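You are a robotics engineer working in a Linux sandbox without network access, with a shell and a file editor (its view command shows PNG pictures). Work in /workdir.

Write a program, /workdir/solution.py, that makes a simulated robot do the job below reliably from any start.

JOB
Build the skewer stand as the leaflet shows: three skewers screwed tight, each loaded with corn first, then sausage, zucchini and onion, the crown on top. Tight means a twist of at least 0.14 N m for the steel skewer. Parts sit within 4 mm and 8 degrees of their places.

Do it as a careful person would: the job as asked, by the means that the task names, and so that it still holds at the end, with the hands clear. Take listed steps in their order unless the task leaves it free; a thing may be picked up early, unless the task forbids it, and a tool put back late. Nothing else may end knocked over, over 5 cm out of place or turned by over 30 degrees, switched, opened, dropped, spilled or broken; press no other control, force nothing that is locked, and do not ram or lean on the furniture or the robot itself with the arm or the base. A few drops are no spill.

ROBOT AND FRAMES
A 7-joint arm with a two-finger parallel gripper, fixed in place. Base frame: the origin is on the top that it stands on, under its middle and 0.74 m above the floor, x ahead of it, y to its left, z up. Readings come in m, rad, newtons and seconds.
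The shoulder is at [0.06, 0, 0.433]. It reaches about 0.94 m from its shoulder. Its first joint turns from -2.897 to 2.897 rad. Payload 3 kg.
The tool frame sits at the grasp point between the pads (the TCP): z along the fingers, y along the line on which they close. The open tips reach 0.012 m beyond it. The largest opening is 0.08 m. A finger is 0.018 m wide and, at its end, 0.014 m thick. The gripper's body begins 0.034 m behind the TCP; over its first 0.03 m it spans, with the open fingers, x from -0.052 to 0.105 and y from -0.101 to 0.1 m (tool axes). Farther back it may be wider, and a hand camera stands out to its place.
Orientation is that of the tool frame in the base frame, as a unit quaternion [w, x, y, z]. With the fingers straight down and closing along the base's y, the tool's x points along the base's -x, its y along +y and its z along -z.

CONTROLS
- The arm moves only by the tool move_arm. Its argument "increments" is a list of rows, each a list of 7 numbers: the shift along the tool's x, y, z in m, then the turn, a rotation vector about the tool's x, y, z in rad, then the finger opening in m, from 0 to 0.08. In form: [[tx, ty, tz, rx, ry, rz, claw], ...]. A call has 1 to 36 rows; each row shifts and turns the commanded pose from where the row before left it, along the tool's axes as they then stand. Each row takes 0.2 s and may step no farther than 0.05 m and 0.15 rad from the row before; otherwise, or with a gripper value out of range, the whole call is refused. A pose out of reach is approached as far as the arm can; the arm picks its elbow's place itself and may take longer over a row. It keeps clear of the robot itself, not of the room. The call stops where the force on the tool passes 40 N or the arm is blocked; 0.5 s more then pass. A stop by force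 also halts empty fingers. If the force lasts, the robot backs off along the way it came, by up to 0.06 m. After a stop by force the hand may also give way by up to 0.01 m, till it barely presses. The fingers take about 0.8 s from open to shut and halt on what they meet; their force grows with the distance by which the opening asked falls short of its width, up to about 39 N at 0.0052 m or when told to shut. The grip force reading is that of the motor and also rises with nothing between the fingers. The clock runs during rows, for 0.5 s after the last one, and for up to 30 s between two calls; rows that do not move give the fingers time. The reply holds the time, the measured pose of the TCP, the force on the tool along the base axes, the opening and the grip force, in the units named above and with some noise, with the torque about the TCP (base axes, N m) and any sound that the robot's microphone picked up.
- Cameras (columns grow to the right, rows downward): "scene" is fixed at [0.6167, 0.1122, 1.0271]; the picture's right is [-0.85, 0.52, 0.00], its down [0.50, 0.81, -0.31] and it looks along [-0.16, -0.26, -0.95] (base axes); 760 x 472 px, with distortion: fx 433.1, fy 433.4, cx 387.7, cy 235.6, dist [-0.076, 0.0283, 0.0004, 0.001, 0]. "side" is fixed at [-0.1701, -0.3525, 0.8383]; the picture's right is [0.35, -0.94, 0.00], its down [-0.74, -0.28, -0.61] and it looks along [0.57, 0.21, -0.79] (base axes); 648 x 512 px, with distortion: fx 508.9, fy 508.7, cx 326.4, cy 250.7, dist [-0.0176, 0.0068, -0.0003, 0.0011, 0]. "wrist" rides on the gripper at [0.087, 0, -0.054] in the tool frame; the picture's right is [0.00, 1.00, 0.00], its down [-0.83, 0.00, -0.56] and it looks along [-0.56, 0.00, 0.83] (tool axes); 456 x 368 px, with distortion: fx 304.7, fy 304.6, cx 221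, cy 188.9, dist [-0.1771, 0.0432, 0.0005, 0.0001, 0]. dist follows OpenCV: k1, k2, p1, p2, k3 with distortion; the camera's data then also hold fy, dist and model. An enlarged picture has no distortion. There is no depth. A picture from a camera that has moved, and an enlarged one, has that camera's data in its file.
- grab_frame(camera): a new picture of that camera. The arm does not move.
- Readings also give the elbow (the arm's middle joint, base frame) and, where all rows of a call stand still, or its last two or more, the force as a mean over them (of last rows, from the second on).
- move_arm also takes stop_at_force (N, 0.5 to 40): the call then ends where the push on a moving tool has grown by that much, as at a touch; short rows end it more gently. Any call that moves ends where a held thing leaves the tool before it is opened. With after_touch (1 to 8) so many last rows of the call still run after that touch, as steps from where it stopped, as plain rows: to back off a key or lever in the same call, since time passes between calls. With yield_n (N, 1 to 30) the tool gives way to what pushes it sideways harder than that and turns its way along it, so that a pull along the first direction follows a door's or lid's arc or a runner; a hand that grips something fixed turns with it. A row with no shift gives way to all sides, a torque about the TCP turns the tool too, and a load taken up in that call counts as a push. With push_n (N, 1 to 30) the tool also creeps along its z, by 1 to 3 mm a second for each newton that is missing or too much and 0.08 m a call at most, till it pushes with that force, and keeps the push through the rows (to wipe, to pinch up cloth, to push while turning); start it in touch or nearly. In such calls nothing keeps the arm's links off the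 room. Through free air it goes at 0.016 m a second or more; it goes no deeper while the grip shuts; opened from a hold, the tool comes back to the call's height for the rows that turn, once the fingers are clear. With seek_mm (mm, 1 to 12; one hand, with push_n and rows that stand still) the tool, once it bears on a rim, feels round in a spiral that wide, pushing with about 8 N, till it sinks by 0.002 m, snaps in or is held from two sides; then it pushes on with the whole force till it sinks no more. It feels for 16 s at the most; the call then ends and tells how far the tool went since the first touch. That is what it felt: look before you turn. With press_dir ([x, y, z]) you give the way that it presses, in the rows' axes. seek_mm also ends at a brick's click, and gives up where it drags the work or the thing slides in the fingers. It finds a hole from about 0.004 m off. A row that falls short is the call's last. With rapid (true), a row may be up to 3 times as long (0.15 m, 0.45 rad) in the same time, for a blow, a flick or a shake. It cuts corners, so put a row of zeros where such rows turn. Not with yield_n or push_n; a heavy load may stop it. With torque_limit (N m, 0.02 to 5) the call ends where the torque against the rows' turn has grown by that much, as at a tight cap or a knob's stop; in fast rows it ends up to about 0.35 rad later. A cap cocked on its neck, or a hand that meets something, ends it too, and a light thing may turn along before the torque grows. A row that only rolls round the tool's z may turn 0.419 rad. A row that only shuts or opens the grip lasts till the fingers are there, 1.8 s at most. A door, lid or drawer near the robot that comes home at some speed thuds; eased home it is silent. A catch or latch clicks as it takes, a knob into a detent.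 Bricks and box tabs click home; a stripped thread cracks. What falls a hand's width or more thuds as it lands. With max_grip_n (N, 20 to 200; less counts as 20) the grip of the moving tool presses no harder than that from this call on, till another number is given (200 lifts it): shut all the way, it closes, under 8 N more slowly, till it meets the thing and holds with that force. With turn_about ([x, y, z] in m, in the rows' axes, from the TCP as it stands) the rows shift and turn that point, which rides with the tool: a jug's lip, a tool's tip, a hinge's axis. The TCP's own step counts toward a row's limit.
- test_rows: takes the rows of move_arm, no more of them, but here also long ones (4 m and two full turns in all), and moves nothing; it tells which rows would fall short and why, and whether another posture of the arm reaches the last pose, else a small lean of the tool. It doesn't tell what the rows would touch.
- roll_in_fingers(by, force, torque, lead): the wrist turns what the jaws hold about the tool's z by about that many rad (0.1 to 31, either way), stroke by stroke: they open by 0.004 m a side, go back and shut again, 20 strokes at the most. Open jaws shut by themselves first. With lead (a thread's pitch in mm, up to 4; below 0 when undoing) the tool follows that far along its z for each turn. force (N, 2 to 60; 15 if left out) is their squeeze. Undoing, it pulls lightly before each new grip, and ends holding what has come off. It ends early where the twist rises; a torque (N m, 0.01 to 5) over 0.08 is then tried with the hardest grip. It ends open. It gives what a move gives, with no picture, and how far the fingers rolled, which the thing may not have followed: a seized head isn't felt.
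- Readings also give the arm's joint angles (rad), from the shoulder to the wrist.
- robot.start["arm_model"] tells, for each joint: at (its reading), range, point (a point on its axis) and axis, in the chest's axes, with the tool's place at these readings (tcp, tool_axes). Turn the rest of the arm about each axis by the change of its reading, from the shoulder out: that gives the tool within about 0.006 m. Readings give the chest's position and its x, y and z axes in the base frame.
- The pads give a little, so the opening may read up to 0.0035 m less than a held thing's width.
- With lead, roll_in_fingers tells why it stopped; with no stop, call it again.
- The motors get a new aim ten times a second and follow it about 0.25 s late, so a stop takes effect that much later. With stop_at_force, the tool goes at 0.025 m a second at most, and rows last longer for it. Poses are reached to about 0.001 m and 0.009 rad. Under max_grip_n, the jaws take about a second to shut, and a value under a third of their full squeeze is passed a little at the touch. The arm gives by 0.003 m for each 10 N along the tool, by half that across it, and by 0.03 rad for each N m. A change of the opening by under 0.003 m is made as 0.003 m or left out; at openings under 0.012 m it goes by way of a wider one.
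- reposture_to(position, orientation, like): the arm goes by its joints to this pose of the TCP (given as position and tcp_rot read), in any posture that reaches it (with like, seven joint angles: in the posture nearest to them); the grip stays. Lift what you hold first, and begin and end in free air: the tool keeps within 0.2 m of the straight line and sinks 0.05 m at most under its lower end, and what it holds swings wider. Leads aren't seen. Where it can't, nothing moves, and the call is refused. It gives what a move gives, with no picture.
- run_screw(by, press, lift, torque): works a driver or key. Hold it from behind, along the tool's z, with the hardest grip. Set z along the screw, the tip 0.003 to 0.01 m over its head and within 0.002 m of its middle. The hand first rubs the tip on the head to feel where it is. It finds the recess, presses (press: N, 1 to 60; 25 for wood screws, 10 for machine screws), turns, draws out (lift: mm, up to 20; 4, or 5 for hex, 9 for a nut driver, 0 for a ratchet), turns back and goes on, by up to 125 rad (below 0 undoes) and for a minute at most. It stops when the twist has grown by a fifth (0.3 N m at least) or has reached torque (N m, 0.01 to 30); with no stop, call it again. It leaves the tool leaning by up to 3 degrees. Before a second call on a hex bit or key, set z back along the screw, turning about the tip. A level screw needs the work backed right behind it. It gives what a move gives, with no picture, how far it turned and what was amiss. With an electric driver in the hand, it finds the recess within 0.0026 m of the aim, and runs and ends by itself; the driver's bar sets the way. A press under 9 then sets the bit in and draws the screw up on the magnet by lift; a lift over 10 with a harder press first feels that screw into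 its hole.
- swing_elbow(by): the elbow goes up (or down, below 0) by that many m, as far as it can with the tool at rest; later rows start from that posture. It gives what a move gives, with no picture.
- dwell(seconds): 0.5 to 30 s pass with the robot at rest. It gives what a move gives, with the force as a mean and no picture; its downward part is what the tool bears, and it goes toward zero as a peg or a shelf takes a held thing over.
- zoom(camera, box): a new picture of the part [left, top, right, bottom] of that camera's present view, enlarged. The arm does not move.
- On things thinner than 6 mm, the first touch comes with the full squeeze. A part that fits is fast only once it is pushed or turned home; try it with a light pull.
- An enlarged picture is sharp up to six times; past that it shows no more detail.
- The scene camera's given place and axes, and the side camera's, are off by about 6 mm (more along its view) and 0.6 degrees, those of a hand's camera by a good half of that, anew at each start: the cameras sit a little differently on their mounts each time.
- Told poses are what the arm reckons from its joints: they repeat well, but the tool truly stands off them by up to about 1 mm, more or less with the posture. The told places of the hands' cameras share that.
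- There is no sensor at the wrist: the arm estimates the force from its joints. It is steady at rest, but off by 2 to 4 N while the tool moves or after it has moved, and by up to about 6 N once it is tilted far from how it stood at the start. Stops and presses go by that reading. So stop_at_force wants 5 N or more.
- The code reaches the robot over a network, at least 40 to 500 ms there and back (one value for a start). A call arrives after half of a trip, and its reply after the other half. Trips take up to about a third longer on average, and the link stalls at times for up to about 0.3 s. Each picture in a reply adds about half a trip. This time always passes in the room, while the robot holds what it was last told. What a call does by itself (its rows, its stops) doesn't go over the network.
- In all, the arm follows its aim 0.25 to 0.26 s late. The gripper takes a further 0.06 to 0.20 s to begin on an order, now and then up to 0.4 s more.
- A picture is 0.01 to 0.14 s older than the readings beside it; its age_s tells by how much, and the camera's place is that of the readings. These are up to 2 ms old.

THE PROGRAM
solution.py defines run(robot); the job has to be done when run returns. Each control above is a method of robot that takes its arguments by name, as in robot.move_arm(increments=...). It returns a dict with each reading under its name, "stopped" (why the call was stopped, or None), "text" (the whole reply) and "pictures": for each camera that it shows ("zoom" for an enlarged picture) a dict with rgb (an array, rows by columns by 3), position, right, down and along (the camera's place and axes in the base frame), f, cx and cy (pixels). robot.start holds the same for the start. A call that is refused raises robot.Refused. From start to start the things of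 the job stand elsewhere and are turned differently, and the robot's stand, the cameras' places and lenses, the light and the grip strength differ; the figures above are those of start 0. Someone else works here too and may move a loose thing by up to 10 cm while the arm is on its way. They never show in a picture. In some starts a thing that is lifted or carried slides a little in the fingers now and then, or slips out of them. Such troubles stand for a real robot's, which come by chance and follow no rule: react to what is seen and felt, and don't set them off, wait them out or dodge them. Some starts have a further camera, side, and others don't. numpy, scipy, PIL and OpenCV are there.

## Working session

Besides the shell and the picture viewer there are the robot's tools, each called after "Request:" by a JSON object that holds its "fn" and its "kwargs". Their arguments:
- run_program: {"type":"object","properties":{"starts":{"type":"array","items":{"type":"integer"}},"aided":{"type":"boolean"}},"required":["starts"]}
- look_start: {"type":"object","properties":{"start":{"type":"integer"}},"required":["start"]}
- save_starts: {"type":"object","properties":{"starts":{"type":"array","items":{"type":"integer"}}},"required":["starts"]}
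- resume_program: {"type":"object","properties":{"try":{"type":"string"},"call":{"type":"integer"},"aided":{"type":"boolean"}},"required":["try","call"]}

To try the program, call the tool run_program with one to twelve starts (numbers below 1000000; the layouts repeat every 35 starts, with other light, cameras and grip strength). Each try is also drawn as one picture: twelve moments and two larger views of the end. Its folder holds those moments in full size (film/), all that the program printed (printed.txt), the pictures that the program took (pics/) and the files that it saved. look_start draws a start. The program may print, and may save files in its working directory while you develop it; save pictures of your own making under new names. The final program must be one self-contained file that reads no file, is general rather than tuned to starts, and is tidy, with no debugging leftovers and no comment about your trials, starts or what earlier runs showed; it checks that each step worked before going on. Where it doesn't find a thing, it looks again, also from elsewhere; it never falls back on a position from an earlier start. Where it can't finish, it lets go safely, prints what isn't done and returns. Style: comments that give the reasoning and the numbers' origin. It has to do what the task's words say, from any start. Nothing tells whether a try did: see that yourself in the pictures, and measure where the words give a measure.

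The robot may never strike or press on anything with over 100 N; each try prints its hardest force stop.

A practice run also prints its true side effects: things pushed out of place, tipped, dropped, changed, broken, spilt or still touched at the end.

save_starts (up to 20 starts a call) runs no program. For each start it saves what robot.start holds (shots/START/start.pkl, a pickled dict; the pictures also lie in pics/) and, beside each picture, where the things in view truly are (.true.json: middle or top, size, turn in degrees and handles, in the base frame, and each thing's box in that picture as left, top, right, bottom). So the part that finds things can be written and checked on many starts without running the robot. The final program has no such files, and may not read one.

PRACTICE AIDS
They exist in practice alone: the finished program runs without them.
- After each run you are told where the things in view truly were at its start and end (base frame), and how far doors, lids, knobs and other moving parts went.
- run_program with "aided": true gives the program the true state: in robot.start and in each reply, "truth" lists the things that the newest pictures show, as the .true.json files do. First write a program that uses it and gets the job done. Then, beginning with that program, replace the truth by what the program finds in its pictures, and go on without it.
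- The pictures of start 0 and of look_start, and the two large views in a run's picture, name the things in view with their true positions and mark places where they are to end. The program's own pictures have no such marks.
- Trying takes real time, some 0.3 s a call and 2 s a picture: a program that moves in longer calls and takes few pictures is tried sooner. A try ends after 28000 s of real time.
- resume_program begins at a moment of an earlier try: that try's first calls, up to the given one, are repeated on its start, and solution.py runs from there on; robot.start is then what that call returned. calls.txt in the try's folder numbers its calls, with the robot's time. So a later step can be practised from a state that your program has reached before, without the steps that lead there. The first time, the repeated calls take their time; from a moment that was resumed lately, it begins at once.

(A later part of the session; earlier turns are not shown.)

Request:
{"fn": "run_program", "kwargs": {"starts": [14,26,2,5,11,19,24,29], "aided": true}}

```text
start 14: the program ran to its end; ended at 1307 s after 554 calls; force stops 0; side effects: none; picture: runs/027_start14/film.png
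truly, at the start (base frame, m): skewer pan middle [0.305, 0.389, 0.013], turned -91.0 degrees; corn wheel middle [0.482, 0.717, 0.014], turned -99.0 degrees; sausage slice middle [0.356, 0.669, 0.022], turned -40.0 degrees; zucchini slice middle [0.362, 0.776, 0.011], turned -57.0 degrees; onion slice middle [0.557, 0.633, 0.012], turned -177.0 degrees; corn wheel middle [0.06, 0.607, 0.014], turned 29.0 degrees; sausage slice middle [0.094, 0.456, 0.013], turned 117.0 degrees; zucchini slice middle [0.032, 0.701, 0.011], turned -20.0 degrees; onion slice middle [0.27, 0.601, 0.021], turned 148.0 degrees; corn wheel middle [0.175, 0.532, 0.023], turned -10.0 degrees; sausage slice middle [0.253, 0.723, 0.019], turned 142.0 degrees; zucchini slice middle [0.086, 0.373, 0.011], turned 115.0 degrees; onion slice middle [0.395, 0.53, 0.021], turned 41.0 degrees; skewer crown middle [0.199, 0.156, 0.017], turned -110.0 degrees; steel skewer middle [0.396, 0.222, 0.078], turned -53.0 degrees; steel skewer middle [0.344, 0.162, 0.078], turned -104.0 degrees
truly, at the end (base frame, m): skewer pan middle [0.303, 0.39, 0.013], turned -92.0 degrees; corn wheel middle [0.295, 0.427, 0.046], turned 161.0 degrees; sausage slice middle [0.356, 0.388, 0.073], turned 103.0 degrees; zucchini slice middle [0.294, 0.427, 0.097], turned 41.0 degrees; onion slice middle [0.557, 0.633, 0.012], turned -177.0 degrees; corn wheel middle [0.357, 0.388, 0.046], turned 143.0 degrees; sausage slice middle [0.292, 0.355, 0.073], turned 58.0 degrees; zucchini slice middle [0.356, 0.388, 0.097], turned 99.0 degrees; onion slice middle [0.356, 0.388, 0.12], turned -94.0 degrees; corn wheel middle [0.292, 0.355, 0.046], turned -43.0 degrees; sausage slice middle [0.295, 0.427, 0.073], turned -102.0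 degrees; zucchini slice middle [0.292, 0.355, 0.097], turned -14.0 degrees; onion slice middle [0.291, 0.355, 0.12], turned 84.0 degrees; skewer crown middle [0.199, 0.156, 0.017], turned -110.0 degrees; steel skewer middle [0.295, 0.427, 0.092], turned 154.0 degrees; steel skewer middle [0.356, 0.388, 0.092], turned -25.0 degrees
pull onion [-0.0867  0.024   0.    ]
Trying again: there is no way to reach the onion
pull onion [-0.0867  0.024   0.    ]
Trying again: there is no way to reach the onion
pull onion [-0.0867  0.024   0.    ]
Trying again: there is no way to reach the onion
pull onion [-0.0867  0.024   0.    ]
Trying again: there is no way to reach the onion
pull onion [-0.0867  0.024   0.    ]
Trying again: there is no way to reach the onion
pull onion [-0.0867  0.024   0.    ]
Trying again: there is no way to reach the onion
pull onion [-0.0867  0.024   0.    ]
Trying again: there is no way to reach the onion
pull onion [-0.0867  0.024   0.    ]
Trying again: there is no way to reach the onion
Stopped: there is no way to reach the onion

start 26: the program ran to its end; ended at 1207 s after 601 calls; force stops 0; side effects: none; picture: runs/027_start26/film.png
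truly, at the start (base frame, m): skewer pan middle [0.38, -0.263, 0.013], turned 180.0 degrees; corn wheel middle [0.769, -0.432, 0.014], turned -160.0 degrees; sausage slice middle [0.764, -0.262, 0.013], turned -98.0 degrees; zucchini slice middle [0.569, -0.121, 0.016], turned -44.0 degrees; onion slice middle [0.442, -0.399, 0.012], turned -91.0 degrees; corn wheel middle [0.595, -0.256, 0.023], turned 51.0 degrees; sausage slice middle [0.479, -0.094, 0.013], turned 79.0 degrees; zucchini slice middle [0.658, -0.552, 0.011], turned -70.0 degrees; onion slice middle [0.627, -0.329, 0.021], turned 163.0 degrees; corn wheel middle [0.535, -0.374, 0.023], turned -70.0 degrees; sausage slice middle [0.78, -0.089, 0.013], turned 149.0 degrees; zucchini slice middle [0.6, 0.006, 0.011], turned 89.0 degrees; onion slice middle [0.408, -0.068, 0.012], turned 106.0 degrees; skewer crown middle [0.21, -0.218, 0.017], turned 150.0 degrees; steel skewer middle [0.256, -0.309, 0.078], turned -178.0 degrees; steel skewer middle [0.252, -0.367, 0.078], turned 169.0 degrees
truly, at the end (base frame, m): skewer pan middle [0.38, -0.263, 0.013], turned -180.0 degrees; corn wheel middle [0.417, -0.252, 0.046], turned -47.0 degrees; sausage slice middle [0.381, -0.315, 0.073], turned -10.0 degrees; zucchini slice middle [0.344, -0.253, 0.097], turned -174.0 degrees; onion slice middle [0.381, -0.316, 0.12], turned -67.0 degrees; corn wheel middle [0.344, -0.253, 0.046], turned -62.0 degrees; sausage slice middle [0.344, -0.254, 0.073], turned 42.0 degrees; zucchini slice middle [0.417, -0.252, 0.097], turned 119.0 degrees; onion slice middle [0.417, -0.253, 0.12], turned 170.0 degrees; corn wheel middle [0.38, -0.317, 0.046], turned 132.0 degrees; sausage slice middle [0.416, -0.253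, 0.073], turned 131.0 degrees; zucchini slice middle [0.381, -0.315, 0.097], turned -152.0 degrees; onion slice middle [0.343, -0.253, 0.12], turned 54.0 degrees; skewer crown middle [0.371, -0.268, 0.149], turned 60.0 degrees; steel skewer middle [0.344, -0.253, 0.092], turned -68.0 degrees; steel skewer middle [0.381, -0.316, 0.092], turned -34.0 degrees
Trying again: the sausage does not look as it should
pull zucchini [0.0308 0.0846 0.    ]
Trying again: there is no way to put the crown on

start 2: the program ran to its end; ended at 1318 s after 689 calls; force stops 0; side effects: none; picture: runs/027_start2/film.png
truly, at the start (base frame, m): skewer pan middle [0.42, 0.047, 0.013], turned -135.0 degrees; corn wheel middle [0.63, 0.393, 0.014], turned -60.0 degrees; sausage slice middle [0.826, 0.053, 0.013], turned -176.0 degrees; zucchini slice middle [0.599, 0.282, 0.02], turned 29.0 degrees; onion slice middle [0.678, 0.197, 0.021], turned -118.0 degrees; corn wheel middle [0.607, 0.064, 0.023], turned 179.0 degrees; sausage slice middle [0.293, 0.243, 0.013], turned 33.0 degrees; zucchini slice middle [0.526, 0.435, 0.011], turned 20.0 degrees; onion slice middle [0.541, 0.237, 0.021], turned 38.0 degrees; corn wheel middle [0.286, 0.005, 0.014], turned 133.0 degrees; sausage slice middle [0.47, -0.088, 0.013], turned -176.0 degrees; zucchini slice middle [0.548, 0.142, 0.02], turned 17.0 degrees; onion slice middle [0.733, 0.285, 0.012], turned -179.0 degrees; skewer crown middle [0.327, -0.081, 0.017], turned -123.0 degrees; steel skewer middle [0.409, -0.12, 0.078], turned -120.0 degrees; steel skewer middle [0.35, -0.183, 0.078], turned -138.0 degrees
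truly, at the end (base frame, m): skewer pan middle [0.418, 0.047, 0.013], turned -134.0 degrees; corn wheel middle [0.438, 0.079, 0.046], turned 50.0 degrees; sausage slice middle [0.437, 0.08, 0.073], turned 158.0 degrees; zucchini slice middle [0.457, 0.009, 0.097], turned 150.0 degrees; onion slice middle [0.457, 0.01, 0.12], turned 2.0 degrees; corn wheel middle [0.457, 0.01, 0.046], turned -30.0 degrees; sausage slice middle [0.385, 0.028, 0.073], turned -20.0 degrees; zucchini slice middle [0.437, 0.08, 0.097], turned 103.0 degrees; onion slice middle [0.385, 0.027, 0.12], turned 13.0 degrees; corn wheel middle [0.386, 0.028, 0.046], turned 179.0 degrees; sausage slice middle [0.456, 0.009, 0.073], turned -159.0 degrees; zucchini slice middle [0.386, 0.027, 0.097], turned -21.0 degrees; onion slice middle [0.437, 0.079, 0.12], turned -73.0 degrees; skewer crown middle [0.429, 0.05, 0.149], turned -15.0 degrees; steel skewer middle [0.456, 0.01, 0.092], turned -53.0 degrees; steel skewer middle [0.386, 0.028, 0.092], turned -70.0 degrees
pull sausage [-0.0266  0.0538  0.    ]
Trying again: there is no way to put the crown on
Trying again: there is no way to put the crown on
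Trying again: there is no way to put the crown on
Trying again: there is no way to put the crown on
Trying again: there is no way to put the crown on
Trying again: stopped in row 6: the held thing left the tool; the commanded pose is now the measured one

start 5: the program ran to its end; ended at 1360 s after 704 calls; force stops 0; side effects: sk crown is still touched; picture: runs/027_start5/film.png
truly, at the start (base frame, m): skewer pan middle [0.322, 0.11, 0.013], turned -141.0 degrees; corn wheel middle [0.694, 0.416, 0.014], turned 125.0 degrees; sausage slice middle [0.779, 0.318, 0.013], turned -66.0 degrees; zucchini slice middle [0.506, 0.055, 0.011], turned 131.0 degrees; onion slice middle [0.663, 0.339, 0.021], turned 91.0 degrees; corn wheel middle [0.389, 0.481, 0.014], turned 3.0 degrees; sausage slice middle [0.452, 0.285, 0.022], turned -24.0 degrees; zucchini slice middle [0.787, 0.159, 0.011], turned 64.0 degrees; onion slice middle [0.666, 0.19, 0.021], turned -131.0 degrees; corn wheel middle [0.485, 0.436, 0.014], turned 30.0 degrees; sausage slice middle [0.496, 0.232, 0.022], turned 128.0 degrees; zucchini slice middle [0.528, 0.322, 0.02], turned -168.0 degrees; onion slice middle [0.597, 0.107, 0.021], turned -155.0 degrees; skewer crown middle [0.37, -0.281, 0.017], turned -174.0 degrees; steel skewer middle [0.406, -0.018, 0.078], turned -127.0 degrees; steel skewer middle [0.283, -0.043, 0.078], turned -118.0 degrees
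truly, at the end (base frame, m): skewer pan middle [0.319, 0.112, 0.013], turned -143.0 degrees; corn wheel middle [0.342, 0.142, 0.046], turned -63.0 degrees; sausage slice middle [0.342, 0.141, 0.073], turned 105.0 degrees; zucchini slice middle [0.284, 0.097, 0.097], turned 152.0 degrees; onion slice middle [0.341, 0.141, 0.12], turned 91.0 degrees; corn wheel middle [0.284, 0.097, 0.046], turned -72.0 degrees; sausage slice middle [0.284, 0.097, 0.073], turned -101.0 degrees; zucchini slice middle [0.342, 0.141, 0.097], turned -3.0 degrees; onion slice middle [0.352, 0.07, 0.12], turned -138.0 degrees; corn wheel middle [0.351, 0.069, 0.046], turned 30.0 degrees; sausage slice middle [0.351, 0.069, 0.073], turned 151.0 degrees; zucchini slice middle [0.351, 0.069, 0.097], turned -123.0 degrees; onion slice middle [0.284, 0.097, 0.12], turned 122.0 degrees; skewer crown middle [0.369, 0.337, 0.2], turned 149.0 degrees; steel skewer middle [0.342, 0.141, 0.092], turned -51.0 degrees; steel skewer middle [0.351, 0.069, 0.092], turned -60.0 degrees
Trying again: stopped in row 2: the arm was blocked (forearm on something outside); the commanded pose is now the measured one
Trying again: there is no way to put the crown on
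Trying again: there is no way to put the crown on
Trying again: there is no way to put the crown on
Trying again: there is no way to put the crown on
Trying again: there is no way to put the crown on
Trying again: there is no way to put the crown on
Trying again: there is no way to put the crown on
Stopped: there is no way to put the crown on

start 11: the program ran to its end; ended at 1083 s after 629 calls; force stops 0; side effects: none; picture: runs/027_start11/film.png
truly, at the start (base frame, m): skewer pan middle [0.377, -0.297, 0.013], turned -176.0 degrees; corn wheel middle [0.748, -0.22, 0.014], turned 16.0 degrees; sausage slice middle [0.658, -0.517, 0.013], turned -176.0 degrees; zucchini slice middle [0.756, -0.293, 0.011], turned -93.0 degrees; onion slice middle [0.721, -0.384, 0.019], turned -2.0 degrees; corn wheel middle [0.52, -0.313, 0.023], turned -14.0 degrees; sausage slice middle [0.558, -0.092, 0.013], turned 5.0 degrees; zucchini slice middle [0.768, -0.133, 0.011], turned 49.0 degrees; onion slice middle [0.663, -0.244, 0.021], turned 106.0 degrees; corn wheel middle [0.608, -0.175, 0.023], turned -2.0 degrees; sausage slice middle [0.682, -0.083, 0.013], turned -56.0 degrees; zucchini slice middle [0.364, -0.113, 0.011], turned 59.0 degrees; onion slice middle [0.572, -0.242, 0.021], turned 7.0 degrees; skewer crown middle [0.153, -0.258, 0.017], turned 178.0 degrees; steel skewer middle [0.244, -0.341, 0.078], turned -156.0 degrees; steel skewer middle [0.24, -0.412, 0.078], turned -175.0 degrees
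truly, at the end (base frame, m): skewer pan middle [0.377, -0.298, 0.013], turned -177.0 degrees; corn wheel middle [0.412, -0.287, 0.046], turned -18.0 degrees; sausage slice middle [0.413, -0.287, 0.073], turned 180.0 degrees; zucchini slice middle [0.413, -0.287, 0.097], turned -164.0 degrees; onion slice middle [0.413, -0.287, 0.12], turned 33.0 degrees; corn wheel middle [0.341, -0.291, 0.046], turned -63.0 degrees; sausage slice middle [0.34, -0.291, 0.073], turned 40.0 degrees; zucchini slice middle [0.381, -0.352, 0.097], turned 142.0 degrees; onion slice middle [0.38, -0.352, 0.12], turned -130.0 degrees; corn wheel middle [0.381, -0.351, 0.046], turned -178.0 degrees; sausage slice middle [0.38, -0.352, 0.073], turned 59.0 degrees; zucchini slice middle [0.341, -0.29, 0.097], turned 100.0 degrees; onion slice middle [0.34, -0.29, 0.12], turned 26.0 degrees; skewer crown middle [0.379, -0.321, 0.149], turned -177.0 degrees; steel skewer middle [0.38, -0.352, 0.092], turned -90.0 degrees; steel skewer middle [0.413, -0.287, 0.092], turned 22.0 degrees
Trying again: there is no way to reach the sausage
pull sausage [-0.0043  0.0598  0.    ]
Trying again: there is no way to put the crown on

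start 19: the program ran to its end; ended at 1231 s after 636 calls; force stops 0; side effects: none; picture: runs/027_start19/film.png
truly, at the start (base frame, m): skewer pan middle [0.48, 0.046, 0.013], turned -134.0 degrees; corn wheel middle [0.482, 0.436, 0.014], turned -111.0 degrees; sausage slice middle [0.615, 0.351, 0.022], turned 74.0 degrees; zucchini slice middle [0.654, 0.302, 0.02], turned -118.0 degrees; onion slice middle [0.639, 0.178, 0.021], turned -176.0 degrees; corn wheel middle [0.516, 0.339, 0.02], turned -18.0 degrees; sausage slice middle [0.57, 0.259, 0.022], turned -132.0 degrees; zucchini slice middle [0.697, 0.387, 0.011], turned 59.0 degrees; onion slice middle [0.82, 0.122, 0.012], turned -113.0 degrees; corn wheel middle [0.762, 0.326, 0.014], turned -58.0 degrees; sausage slice middle [0.623, 0.081, 0.022], turned 120.0 degrees; zucchini slice middle [0.41, 0.334, 0.011], turned 1.0 degrees; onion slice middle [0.394, 0.157, 0.012], turned -142.0 degrees; skewer crown middle [0.223, 0.031, 0.017], turned -120.0 degrees; steel skewer middle [0.422, -0.096, 0.078], turned -152.0 degrees; steel skewer middle [0.351, -0.132, 0.078], turned -149.0 degrees
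truly, at the end (base frame, m): skewer pan middle [0.482, 0.047, 0.013], turned -135.0 degrees; corn wheel middle [0.52, 0.009, 0.046], turned 9.0 degrees; sausage slice middle [0.502, 0.08, 0.073], turned 95.0 degrees; zucchini slice middle [0.52, 0.01, 0.097], turned 2.0 degrees; onion slice middle [0.521, 0.009, 0.12], turned -55.0 degrees; corn wheel middle [0.45, 0.029, 0.046], turned -138.0 degrees; sausage slice middle [0.45, 0.029, 0.073], turned 62.0 degrees; zucchini slice middle [0.501, 0.08, 0.097], turned 158.0 degrees; onion slice middle [0.502, 0.08, 0.12], turned -37.0 degrees; corn wheel middle [0.501, 0.08, 0.046], turned 25.0 degrees; sausage slice middle [0.52, 0.01, 0.073], turned -80.0 degrees; zucchini slice middle [0.451, 0.029, 0.097], turned -149.0 degrees; onion slice middle [0.451, 0.028, 0.12], turned -82.0 degrees; skewer crown middle [0.498, 0.032, 0.149], turned -135.0 degrees; steel skewer middle [0.52, 0.01, 0.092], turned 21.0 degrees; steel skewer middle [0.45, 0.028, 0.092], turned -52.0 degrees
Trying again: the crown has slid in the fingers
Trying again: the crown has slid in the fingers

start 24: the program ran to its end; ended at 1309 s after 620 calls; force stops 0; side effects: none; picture: runs/027_start24/film.png
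truly, at the start (base frame, m): skewer pan middle [0.28, -0.213, 0.013], turned 180.0 degrees; corn wheel middle [0.625, -0.124, 0.02], turned 151.0 degrees; sausage slice middle [0.624, -0.233, 0.018], turned -166.0 degrees; zucchini slice middle [0.396, 0.021, 0.011], turned 100.0 degrees; onion slice middle [0.568, -0.482, 0.012], turned 111.0 degrees; corn wheel middle [0.545, -0.157, 0.023], turned -119.0 degrees; sausage slice middle [0.455, -0.212, 0.022], turned -31.0 degrees; zucchini slice middle [0.547, 0.078, 0.011], turned 139.0 degrees; onion slice middle [0.243, -0.353, 0.012], turned 17.0 degrees; corn wheel middle [0.309, -0.047, 0.014], turned 153.0 degrees; sausage slice middle [0.488, 0.007, 0.013], turned -50.0 degrees; zucchini slice middle [0.669, -0.338, 0.011], turned 22.0 degrees; onion slice middle [0.371, -0.355, 0.012], turned -178.0 degrees; skewer crown middle [0.103, -0.162, 0.017], turned -180.0 degrees; steel skewer middle [0.17, -0.347, 0.078], turned 143.0 degrees; steel skewer middle [0.161, -0.249, 0.078], turned 173.0 degrees
truly, at the end (base frame, m): skewer pan middle [0.28, -0.213, 0.013], turned 180.0 degrees; corn wheel middle [0.317, -0.203, 0.046], turned -104.0 degrees; sausage slice middle [0.317, -0.203, 0.073], turned -62.0 degrees; zucchini slice middle [0.245, -0.203, 0.097], turned 47.0 degrees; onion slice middle [0.317, -0.203, 0.12], turned 96.0 degrees; corn wheel middle [0.28, -0.266, 0.046], turned -98.0 degrees; sausage slice middle [0.28, -0.266, 0.073], turned -46.0 degrees; zucchini slice middle [0.28, -0.266, 0.097], turned 86.0 degrees; onion slice middle [0.244, -0.203, 0.12], turned 63.0 degrees; corn wheel middle [0.244, -0.204, 0.046], turned 70.0 degrees; sausage slice middle [0.245, -0.203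, 0.073], turned -97.0 degrees; zucchini slice middle [0.316, -0.203, 0.097], turned 111.0 degrees; onion slice middle [0.28, -0.266, 0.12], turned 76.0 degrees; skewer crown middle [0.28, -0.235, 0.149], turned 180.0 degrees; steel skewer middle [0.28, -0.266, 0.092], turned -130.0 degrees; steel skewer middle [0.244, -0.203, 0.092], turned -106.0 degrees
Trying again: the skewer is not where it was
Trying again: stopped in row 2: the force on the tool changed by as much as was asked; the commanded pose now lies on the row's line, as far along as the tool got

start 29: the program ran to its end; ended at 1214 s after 591 calls; force stops 0; side effects: none; picture: runs/027_start29/film.png
truly, at the start (base frame, m): skewer pan middle [0.277, -0.305, 0.013], turned -176.0 degrees; corn wheel middle [0.347, -0.029, 0.014], turned 61.0 degrees; sausage slice middle [0.42, -0.054, 0.013], turned 115.0 degrees; zucchini slice middle [0.672, -0.337, 0.011], turned 147.0 degrees; onion slice middle [0.527, -0.5, 0.017], turned 0.0 degrees; corn wheel middle [0.448, -0.208, 0.023], turned 51.0 degrees; sausage slice middle [0.605, -0.387, 0.022], turned 77.0 degrees; zucchini slice middle [0.537, -0.33, 0.02], turned 150.0 degrees; onion slice middle [0.554, -0.621, 0.012], turned 48.0 degrees; corn wheel middle [0.591, -0.246, 0.023], turned -15.0 degrees; sausage slice middle [0.299, -0.119, 0.013], turned -157.0 degrees; zucchini slice middle [0.607, -0.45, 0.02], turned -150.0 degrees; onion slice middle [0.454, -0.45, 0.021], turned 107.0 degrees; skewer crown middle [0.079, -0.23, 0.017], turned -147.0 degrees; steel skewer middle [0.116, -0.387, 0.078], turned -179.0 degrees; steel skewer middle [0.102, -0.45, 0.078], turned 153.0 degrees
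truly, at the end (base frame, m): skewer pan middle [0.278, -0.302, 0.013], turned -177.0 degrees; corn wheel middle [0.242, -0.294, 0.046], turned 19.0 degrees; zucchini slice middle [0.282, -0.355, 0.097], turned -113.0 degrees; onion slice middle [0.282, -0.354, 0.12], turned -147.0 degrees; corn wheel middle [0.282, -0.355, 0.046], turned 175.0 degrees; sausage slice middle [0.315, -0.29, 0.073], turned -134.0 degrees; zucchini slice middle [0.242, -0.294, 0.097], turned -162.0 degrees; onion slice middle [0.314, -0.29, 0.12], turned -64.0 degrees; corn wheel middle [0.315, -0.29, 0.046], turned 130.0 degrees; sausage slice middle [0.242, -0.294, 0.073], turned -115.0 degrees; zucchini slice middle [0.314, -0.291, 0.097], turned 34.0 degrees; onion slice middle [0.242, -0.294, 0.12], turned 155.0 degrees; skewer crown middle [0.289, -0.307, 0.149], turned -56.0 degrees; steel skewer middle [0.242, -0.294, 0.092], turned 56.0 degrees; steel skewer middle [0.314, -0.29, 0.092], turned -23.0 degrees; steel skewer middle [0.282, -0.355, 0.092], turned -103.0 degrees
pull onion [0.0096 0.0895 0.    ]
Trying again: there is no way to put the crown on
```

```bash
cd /workdir && ls && wc -l src/*.py && ls runs | tail -20 && cat dev/brief.sh
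```

```text
dev
pics
runs
shots
solution.py
src
src_022
start0
   88 src/a_base.py
  105 src/b_view.py
   85 src/c_room.py
  128 src/d_fit.py
  131 src/e_spot.py
   55 src/e_tshapes.py
  205 src/f_world.py
  127 src/g_arm.py
  325 src/h_plan.py
  234 src/i_scout.py
  183 src/j_hand.py
  141 src/k_job.py
 1807 total
022_start3
022_start4
022_start5
022_start7
022_start8
023_start14
023_start2
023_start26
023_start29
024_start26
025_start0
026_start0
027_start11
027_start14
027_start19
027_start2
027_start24
027_start26
027_start29
027_start5
#!/bin/bash
# the unusual lines of a run's traces
for d in /workdir/runs/$1; do echo "== $(basename $d) $(tail -1 $d/trace.txt) pecks: $(awk '/SCREW_ON|LOAD/{if(n>1)printf "%s:%d ",k,n; n=0;k=$2$3} /sink off/{n++} END{if(n>1)printf "%s:%d",k,n}' $d/trace.txt)"
grep -B${2:-0} -A${3:-0} ">>\|left the tool\|blocked\|limit at\|in_place False\|crack" $d/trace.txt | cut -c1-175; done
```

```bash
cd /workdir && cat src/a_base.py src/b_view.py src/c_room.py
```

```text
"""Build the upright skewer stand of the leaflet.

The hand camera surveys the table, is calibrated on the pan, and then looks at each part
again just before it is taken and just before it is put on. Lengths are in m, angles in
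rad; a pose is a 4 x 4 matrix. Sizes of parts, room and hand were measured in calibrated
pictures, except where a comment names the robot's description.
"""
from collections import namedtuple
from functools import cache
from itertools import chain, permutations, product, repeat

import cv2
import numpy as np
from scipy.spatial import cKDTree
from scipy.spatial.transform import Rotation

UP = np.array([0.0, 0.0, 1.0])
TURN = 2 * np.pi


# ---------------------------------------------------------------------------- geometry

def pose(position=(0, 0, 0), turn=(0, 0, 0)):
    """A pose from a position and either a rotation vector or a matrix of axes."""
    result = np.eye(4)
    result[:3, :3] = turn if np.ndim(turn) == 2 else Rotation.from_rotvec(turn).as_matrix()
    result[:3, 3] = position
    return result


def place(frame, points):
    return np.asarray(points) @ frame[:3, :3].T + frame[:3, 3]


def inverse(frame):
    return pose(-frame[:3, 3] @ frame[:3, :3], frame[:3, :3].T)


def shifted(frame, by):
    return pose(by) @ frame


def rotation_vector(matrix):
    return Rotation.from_matrix(matrix[:3, :3]).as_rotvec()


def unit(vectors):
    return vectors / (np.linalg.norm(vectors, axis=-1, keepdims=True) + 1e-12)


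def dot(a, b):
    return (a * b).sum(-1, keepdims=True)


def heading(vector):
    return np.arctan2(vector[1], vector[0])


def level(angle):
    """The level unit vector with this heading."""
    return np.stack([np.cos(angle), np.sin(angle), np.zeros_like(angle)], -1)


def wrap(angle, period=TURN):
    return (angle + period / 2) % period - period / 2


def tilt(frame):
    return np.arccos(np.clip(frame[2, 2], -1, 1))


def apart(a, b):
    """Distance on the table's plane."""
    return np.linalg.norm(np.asarray(a)[..., :2] - np.asarray(b)[..., :2], axis=-1)


def circle(radius, height, count=48, centre=(0, 0, 0)):
    return radius * level(np.arange(count) * TURN / count) + height * UP + centre


def line(start, end, step):
    count = int(np.ceil(np.linalg.norm(np.subtract(end, start)) / step)) + 1
    return np.linspace(start, end, count)


def ramp(value, low, high):
    """0 at low, 1 at high and straight between."""
    return np.clip((value - low) / (high - low), 0, 1)


# ---------------------------------------------------------------------------- pictures

class Camera:
    """What all pictures of the hand camera share: its true seat and its colour cast."""

    def __init__(self, start):
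        model = start["arm_model"]
        tool = pose(start["position"], np.transpose(model["tool_axes"]))
        self.seat = inverse(tool) @ self.told_pose(start["pictures"]["wrist"])
        self.error = np.eye(4)
        self.doubt = 0.005  # how far the told place may be off until it is calibrated
        self.wood = np.zeros(2)

    @staticmethod
    def told_pose(picture):
        axes = np.stack([picture[name] for name in ("right", "down", "along")], 1)
        return pose(picture["position"], Rotation.from_matrix(axes).as_matrix())


class View:
    """One picture of the hand camera, read by points in the base frame."""

    def __init__(self, picture, camera, opening):
        self.camera, self.opening = camera, opening
        self.told = camera.told_pose(picture)
        self.tool = self.told @ inverse(camera.seat)
        self.focal = np.array([picture["f"], picture.get("fy", picture["f"])])
        self.middle = np.array([picture["cx"], picture["cy"]])
        self.distortion = picture.get("dist", (0, 0, 0, 0, 0))
        self.rgb = cv2.GaussianBlur(picture["rgb"].astype(np.float32), (0, 0), 0.7)
        self.open = np.ones(self.rgb.shape[:2], np.uint8)
        self.open[:2], self.open[-2:], self.open[:, :2], self.open[:, -2:] = 0, 0, 0, 0
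        for side in (-1, 1):
            self.hide(place(self.tool, self.finger(side)))

    def finger(self, side):
        """Corners round a finger, in tool axes, grown by the doubt in the camera's seat."""
        grow, inner = self.camera.doubt, self.opening / 2
        return [(x * (0.011 + grow), side * (inner + y), z)
                for x in (-1, 1)
                for y, z in ((-grow, 0.013 + grow), (0.016 + grow, 0.013 + grow),
                             (-grow, -0.03), (0.03 + grow, -0.03))]

    def hide(self, corners):
        """Leave out the part of the picture that a near body with these corners covers."""
        hull = cv2.convexHull(np.round(self.pixels(corners)).astype(np.int32))
        cv2.fillConvexPoly(self.open, hull, 0)

    @property
    def pose(self):
        return self.told @ self.camera.error

    @property
    def eye(self):
        return self.pose[:3, 3]

    def footprint(self):
        """Middle and half the side of a square that holds what the view shows of the table."""
        axis = self.pose[:3, 2]
        reach = self.eye[2] / max(-axis[2], 0.6)
        return self.eye + reach * axis, min(0.9 * reach, 0.45)

    def pixels(self, points, error=None):
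        frame = self.pose if error is None else self.told @ error
        local = (np.asarray(points) - frame[:3, 3]) @ frame[:3, :3]
        flat = local[..., :2] / np.maximum(local[..., 2:], 1e-4)
        # The lens model holds only inside the picture: keep what lies far out, far out.
        x, y = flat[..., 0].clip(-3, 3), flat[..., 1].clip(-3, 3)
        k1, k2, p1, p2, k3 = self.distortion
        r2 = np.minimum(x * x + y * y, 1.6)
        gain = 1 + r2 * (k1 + r2 * (k2 + r2 * k3))
        bent = np.stack([x * gain + 2 * p1 * x * y + p2 * (r2 + 2 * x * x),
                         y * gain + 2 * p2 * x * y + p1 * (r2 + 2 * y * y)], -1)
        return bent * self.focal + self.middle

    def read(self, pixels):
        """Colours at a grid of pixels, and whether each is in open view."""
        grid = np.atleast_2d(pixels.T).T.astype(np.float32).reshape(len(pixels), -1, 2)
        rgb = cv2.remap(self.rgb, grid, None, cv2.INTER_LINEAR, borderMode=cv2.BORDER_REPLICATE)
        seen = cv2.remap(self.open, grid, None, cv2.INTER_NEAREST) > 0
        return rgb.reshape(*pixels.shape[:-1], 3), seen.reshape(pixels.shape[:-1])

    def tones(self, points):
        """Brightness, warmth and pinkness at these points, and whether each is seen.

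        All three are logarithms, so shadow changes only the first. Warmth (red over blue)
        and pinkness (red and blue over green) count from the table's wood, which takes out
        the colour cast of the light and the camera.
        """
        rgb, seen = self.read(self.pixels(points))
        red, green, blue = np.moveaxis(np.log(rgb + 4), -1, 0)
        return Tones((red + green + blue) / 3, red - blue - self.camera.wood[0],
                     red + blue - 2 * green - self.camera.wood[1], seen)


Tones = namedtuple("Tones", "bright warm pink seen")


def plan_grid(centre, half, cell, height):
    """Points of a level square, as rows by columns by 3."""
    steps = np.arange(-half, half + cell / 2, cell)
    x, y = np.meshgrid(steps + centre[0], steps + centre[1])
    return np.stack([x, y, np.full_like(x, height)], -1)


# ---------------------------------------------------------------------------- the room

def plan_of(views, cell):
    """A plan of the table's plane: each cell has the tones of the view most nearly above."""
    points = plan_grid((0.3, 0.0), 0.95, cell, 0.0)
    nearest = np.full(points.shape[:2], np.inf)
    layers = np.zeros((3, *nearest.shape), np.float32)
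    for view in views:
        tones = view.tones(points)
        distance = np.where(tones.seen, apart(points, view.eye), np.inf)
        layers = np.where(distance < nearest, tones[:3], layers)
        nearest = np.minimum(nearest, distance)
    return points, Tones(*layers, np.isfinite(nearest))


def wood_colour(views):
    """Warmth and pinkness of the table: of all bright colours near the robot, the commonest."""
    points, plan = plan_of(views, 0.01)
    near = plan.seen & (apart(points, (0, 0)) < 0.6)
    near &= plan.bright > np.percentile(plan.bright[near], 80) - 0.7
    near &= plan.warm > np.percentile(plan.warm[near], 35)
    return views[0].camera.wood + [np.median(plan.warm[near]), np.median(plan.pink[near])]


# The table stands in a corner. Its own axes start there: x along the side wall, y along the
# back wall. The leaflet, an A3 card, leans towards the back wall.
TABLE_DEPTH = 0.795
LEAFLET_FROM, LEAFLET_TO, LEAFLET_FOOT = 0.232, 0.662, 0.19
LEAFLET_LEAN, LEAFLET_TOP = np.radians(30), 0.26
LEAFLET = np.array([(LEAFLET_FOOT - height * np.tan(LEAFLET_LEAN), side, height) for side, height in (
    (LEAFLET_FROM, 0), (LEAFLET_TO, 0), (LEAFLET_TO, LEAFLET_TOP), (LEAFLET_FROM, LEAFLET_TOP))])
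BOARD_HEIGHT = 0.009
BOARD = np.array([[0.207, 0.112, -0.01], [0.498, 0.33, BOARD_HEIGHT]])  # the cutting board
WORK_WIDTH = 0.92  # beyond it stand the jars and the leaflet of another job
BORDERS = [  # where the wood ends at something pale, with the wood on the left
    ((0.05, 0, 0), (TABLE_DEPTH - 0.02, 0, 0)),
    ((LEAFLET_FOOT, LEAFLET_TO, 0), (LEAFLET_FOOT, LEAFLET_FROM, 0)),
    ((-0.005, 0.95, 0), (-0.005, 0.02, 0)),
]


def find_corner(views):
    """The pose of the table's corner, from a search of all places and headings."""
    cell = 0.01
    points, plan = plan_of(views, cell)
    wood = np.where(plan.seen, ramp(plan.warm, -0.4, -0.15) - 0.5, 0).astype(np.float32)
    wood[plan.warm > 0.55] = 0  # floor and cupboards are browner still and tell nothing
    best_score, best = -np.inf, None
    for angle in np.radians(np.arange(0, 360, 2)):
        pattern = np.zeros((201, 201), np.float32)
        for (start, end), step in product(BORDERS, (-4, -3, -2, -1, 1, 2, 3, 4)):
            inward = level(heading(np.subtract(end, start)) + TURN / 4)
            strip = place(pose(turn=angle * UP), line(start, end, cell) + step * cell * inward)
            column, row, _ = np.round(strip / cell).astype(int).T + 100
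            pattern[row, column] = np.sign(step)
        score = cv2.filter2D(wood, -1, pattern, borderType=cv2.BORDER_CONSTANT)
        if score.max() > best_score:
            best_score, best = score.max(), pose(points.reshape(-1, 3)[score.argmax()], angle * UP)
    return best


def corner_shape(eye):
    """The foot of the side wall and of the leaflet: the two that the hand comes close to."""
    return np.vstack([straight_edge(start, end, COOLER, 0.006) for start, end in BORDERS[:2]])


def leaflet_shape(eye):
    a, b, c, d = LEAFLET
    return np.vstack([straight_edge(a, b, WARMER, 0.008), straight_edge(b, c, DARKER, 0.004),
                      straight_edge(c, d, ANY, 0.008), straight_edge(d, a, DARKER, 0.004)])


def board_shape(eye):
    corners = Box(*BOARD).corners[[1, 5, 7, 3, 1]]
    return np.vstack([straight_edge(start, end, WARMER, 0.006) for start, end in zip(corners, corners[1:])])


def find_room(views):
    """Leaflet and board stand square to the walls, but not always in the same place."""
    corner = fit(corner_shape, find_corner(views), views, (0.01, 0.01, 0, 0, 0, 0.025), 0.03, slack=0.002).pose
    leaflet = fit(leaflet_shape, corner, views, (0.005, 0.025, 0, 0, 0, 0.005), 0.06, slack=0.002).pose
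    board = fit(board_shape, corner, views, (0.012, 0.012, 0, 0, 0, 0.005), 0.03, slack=0.002).pose
    return Room(corner, leaflet, board)
```

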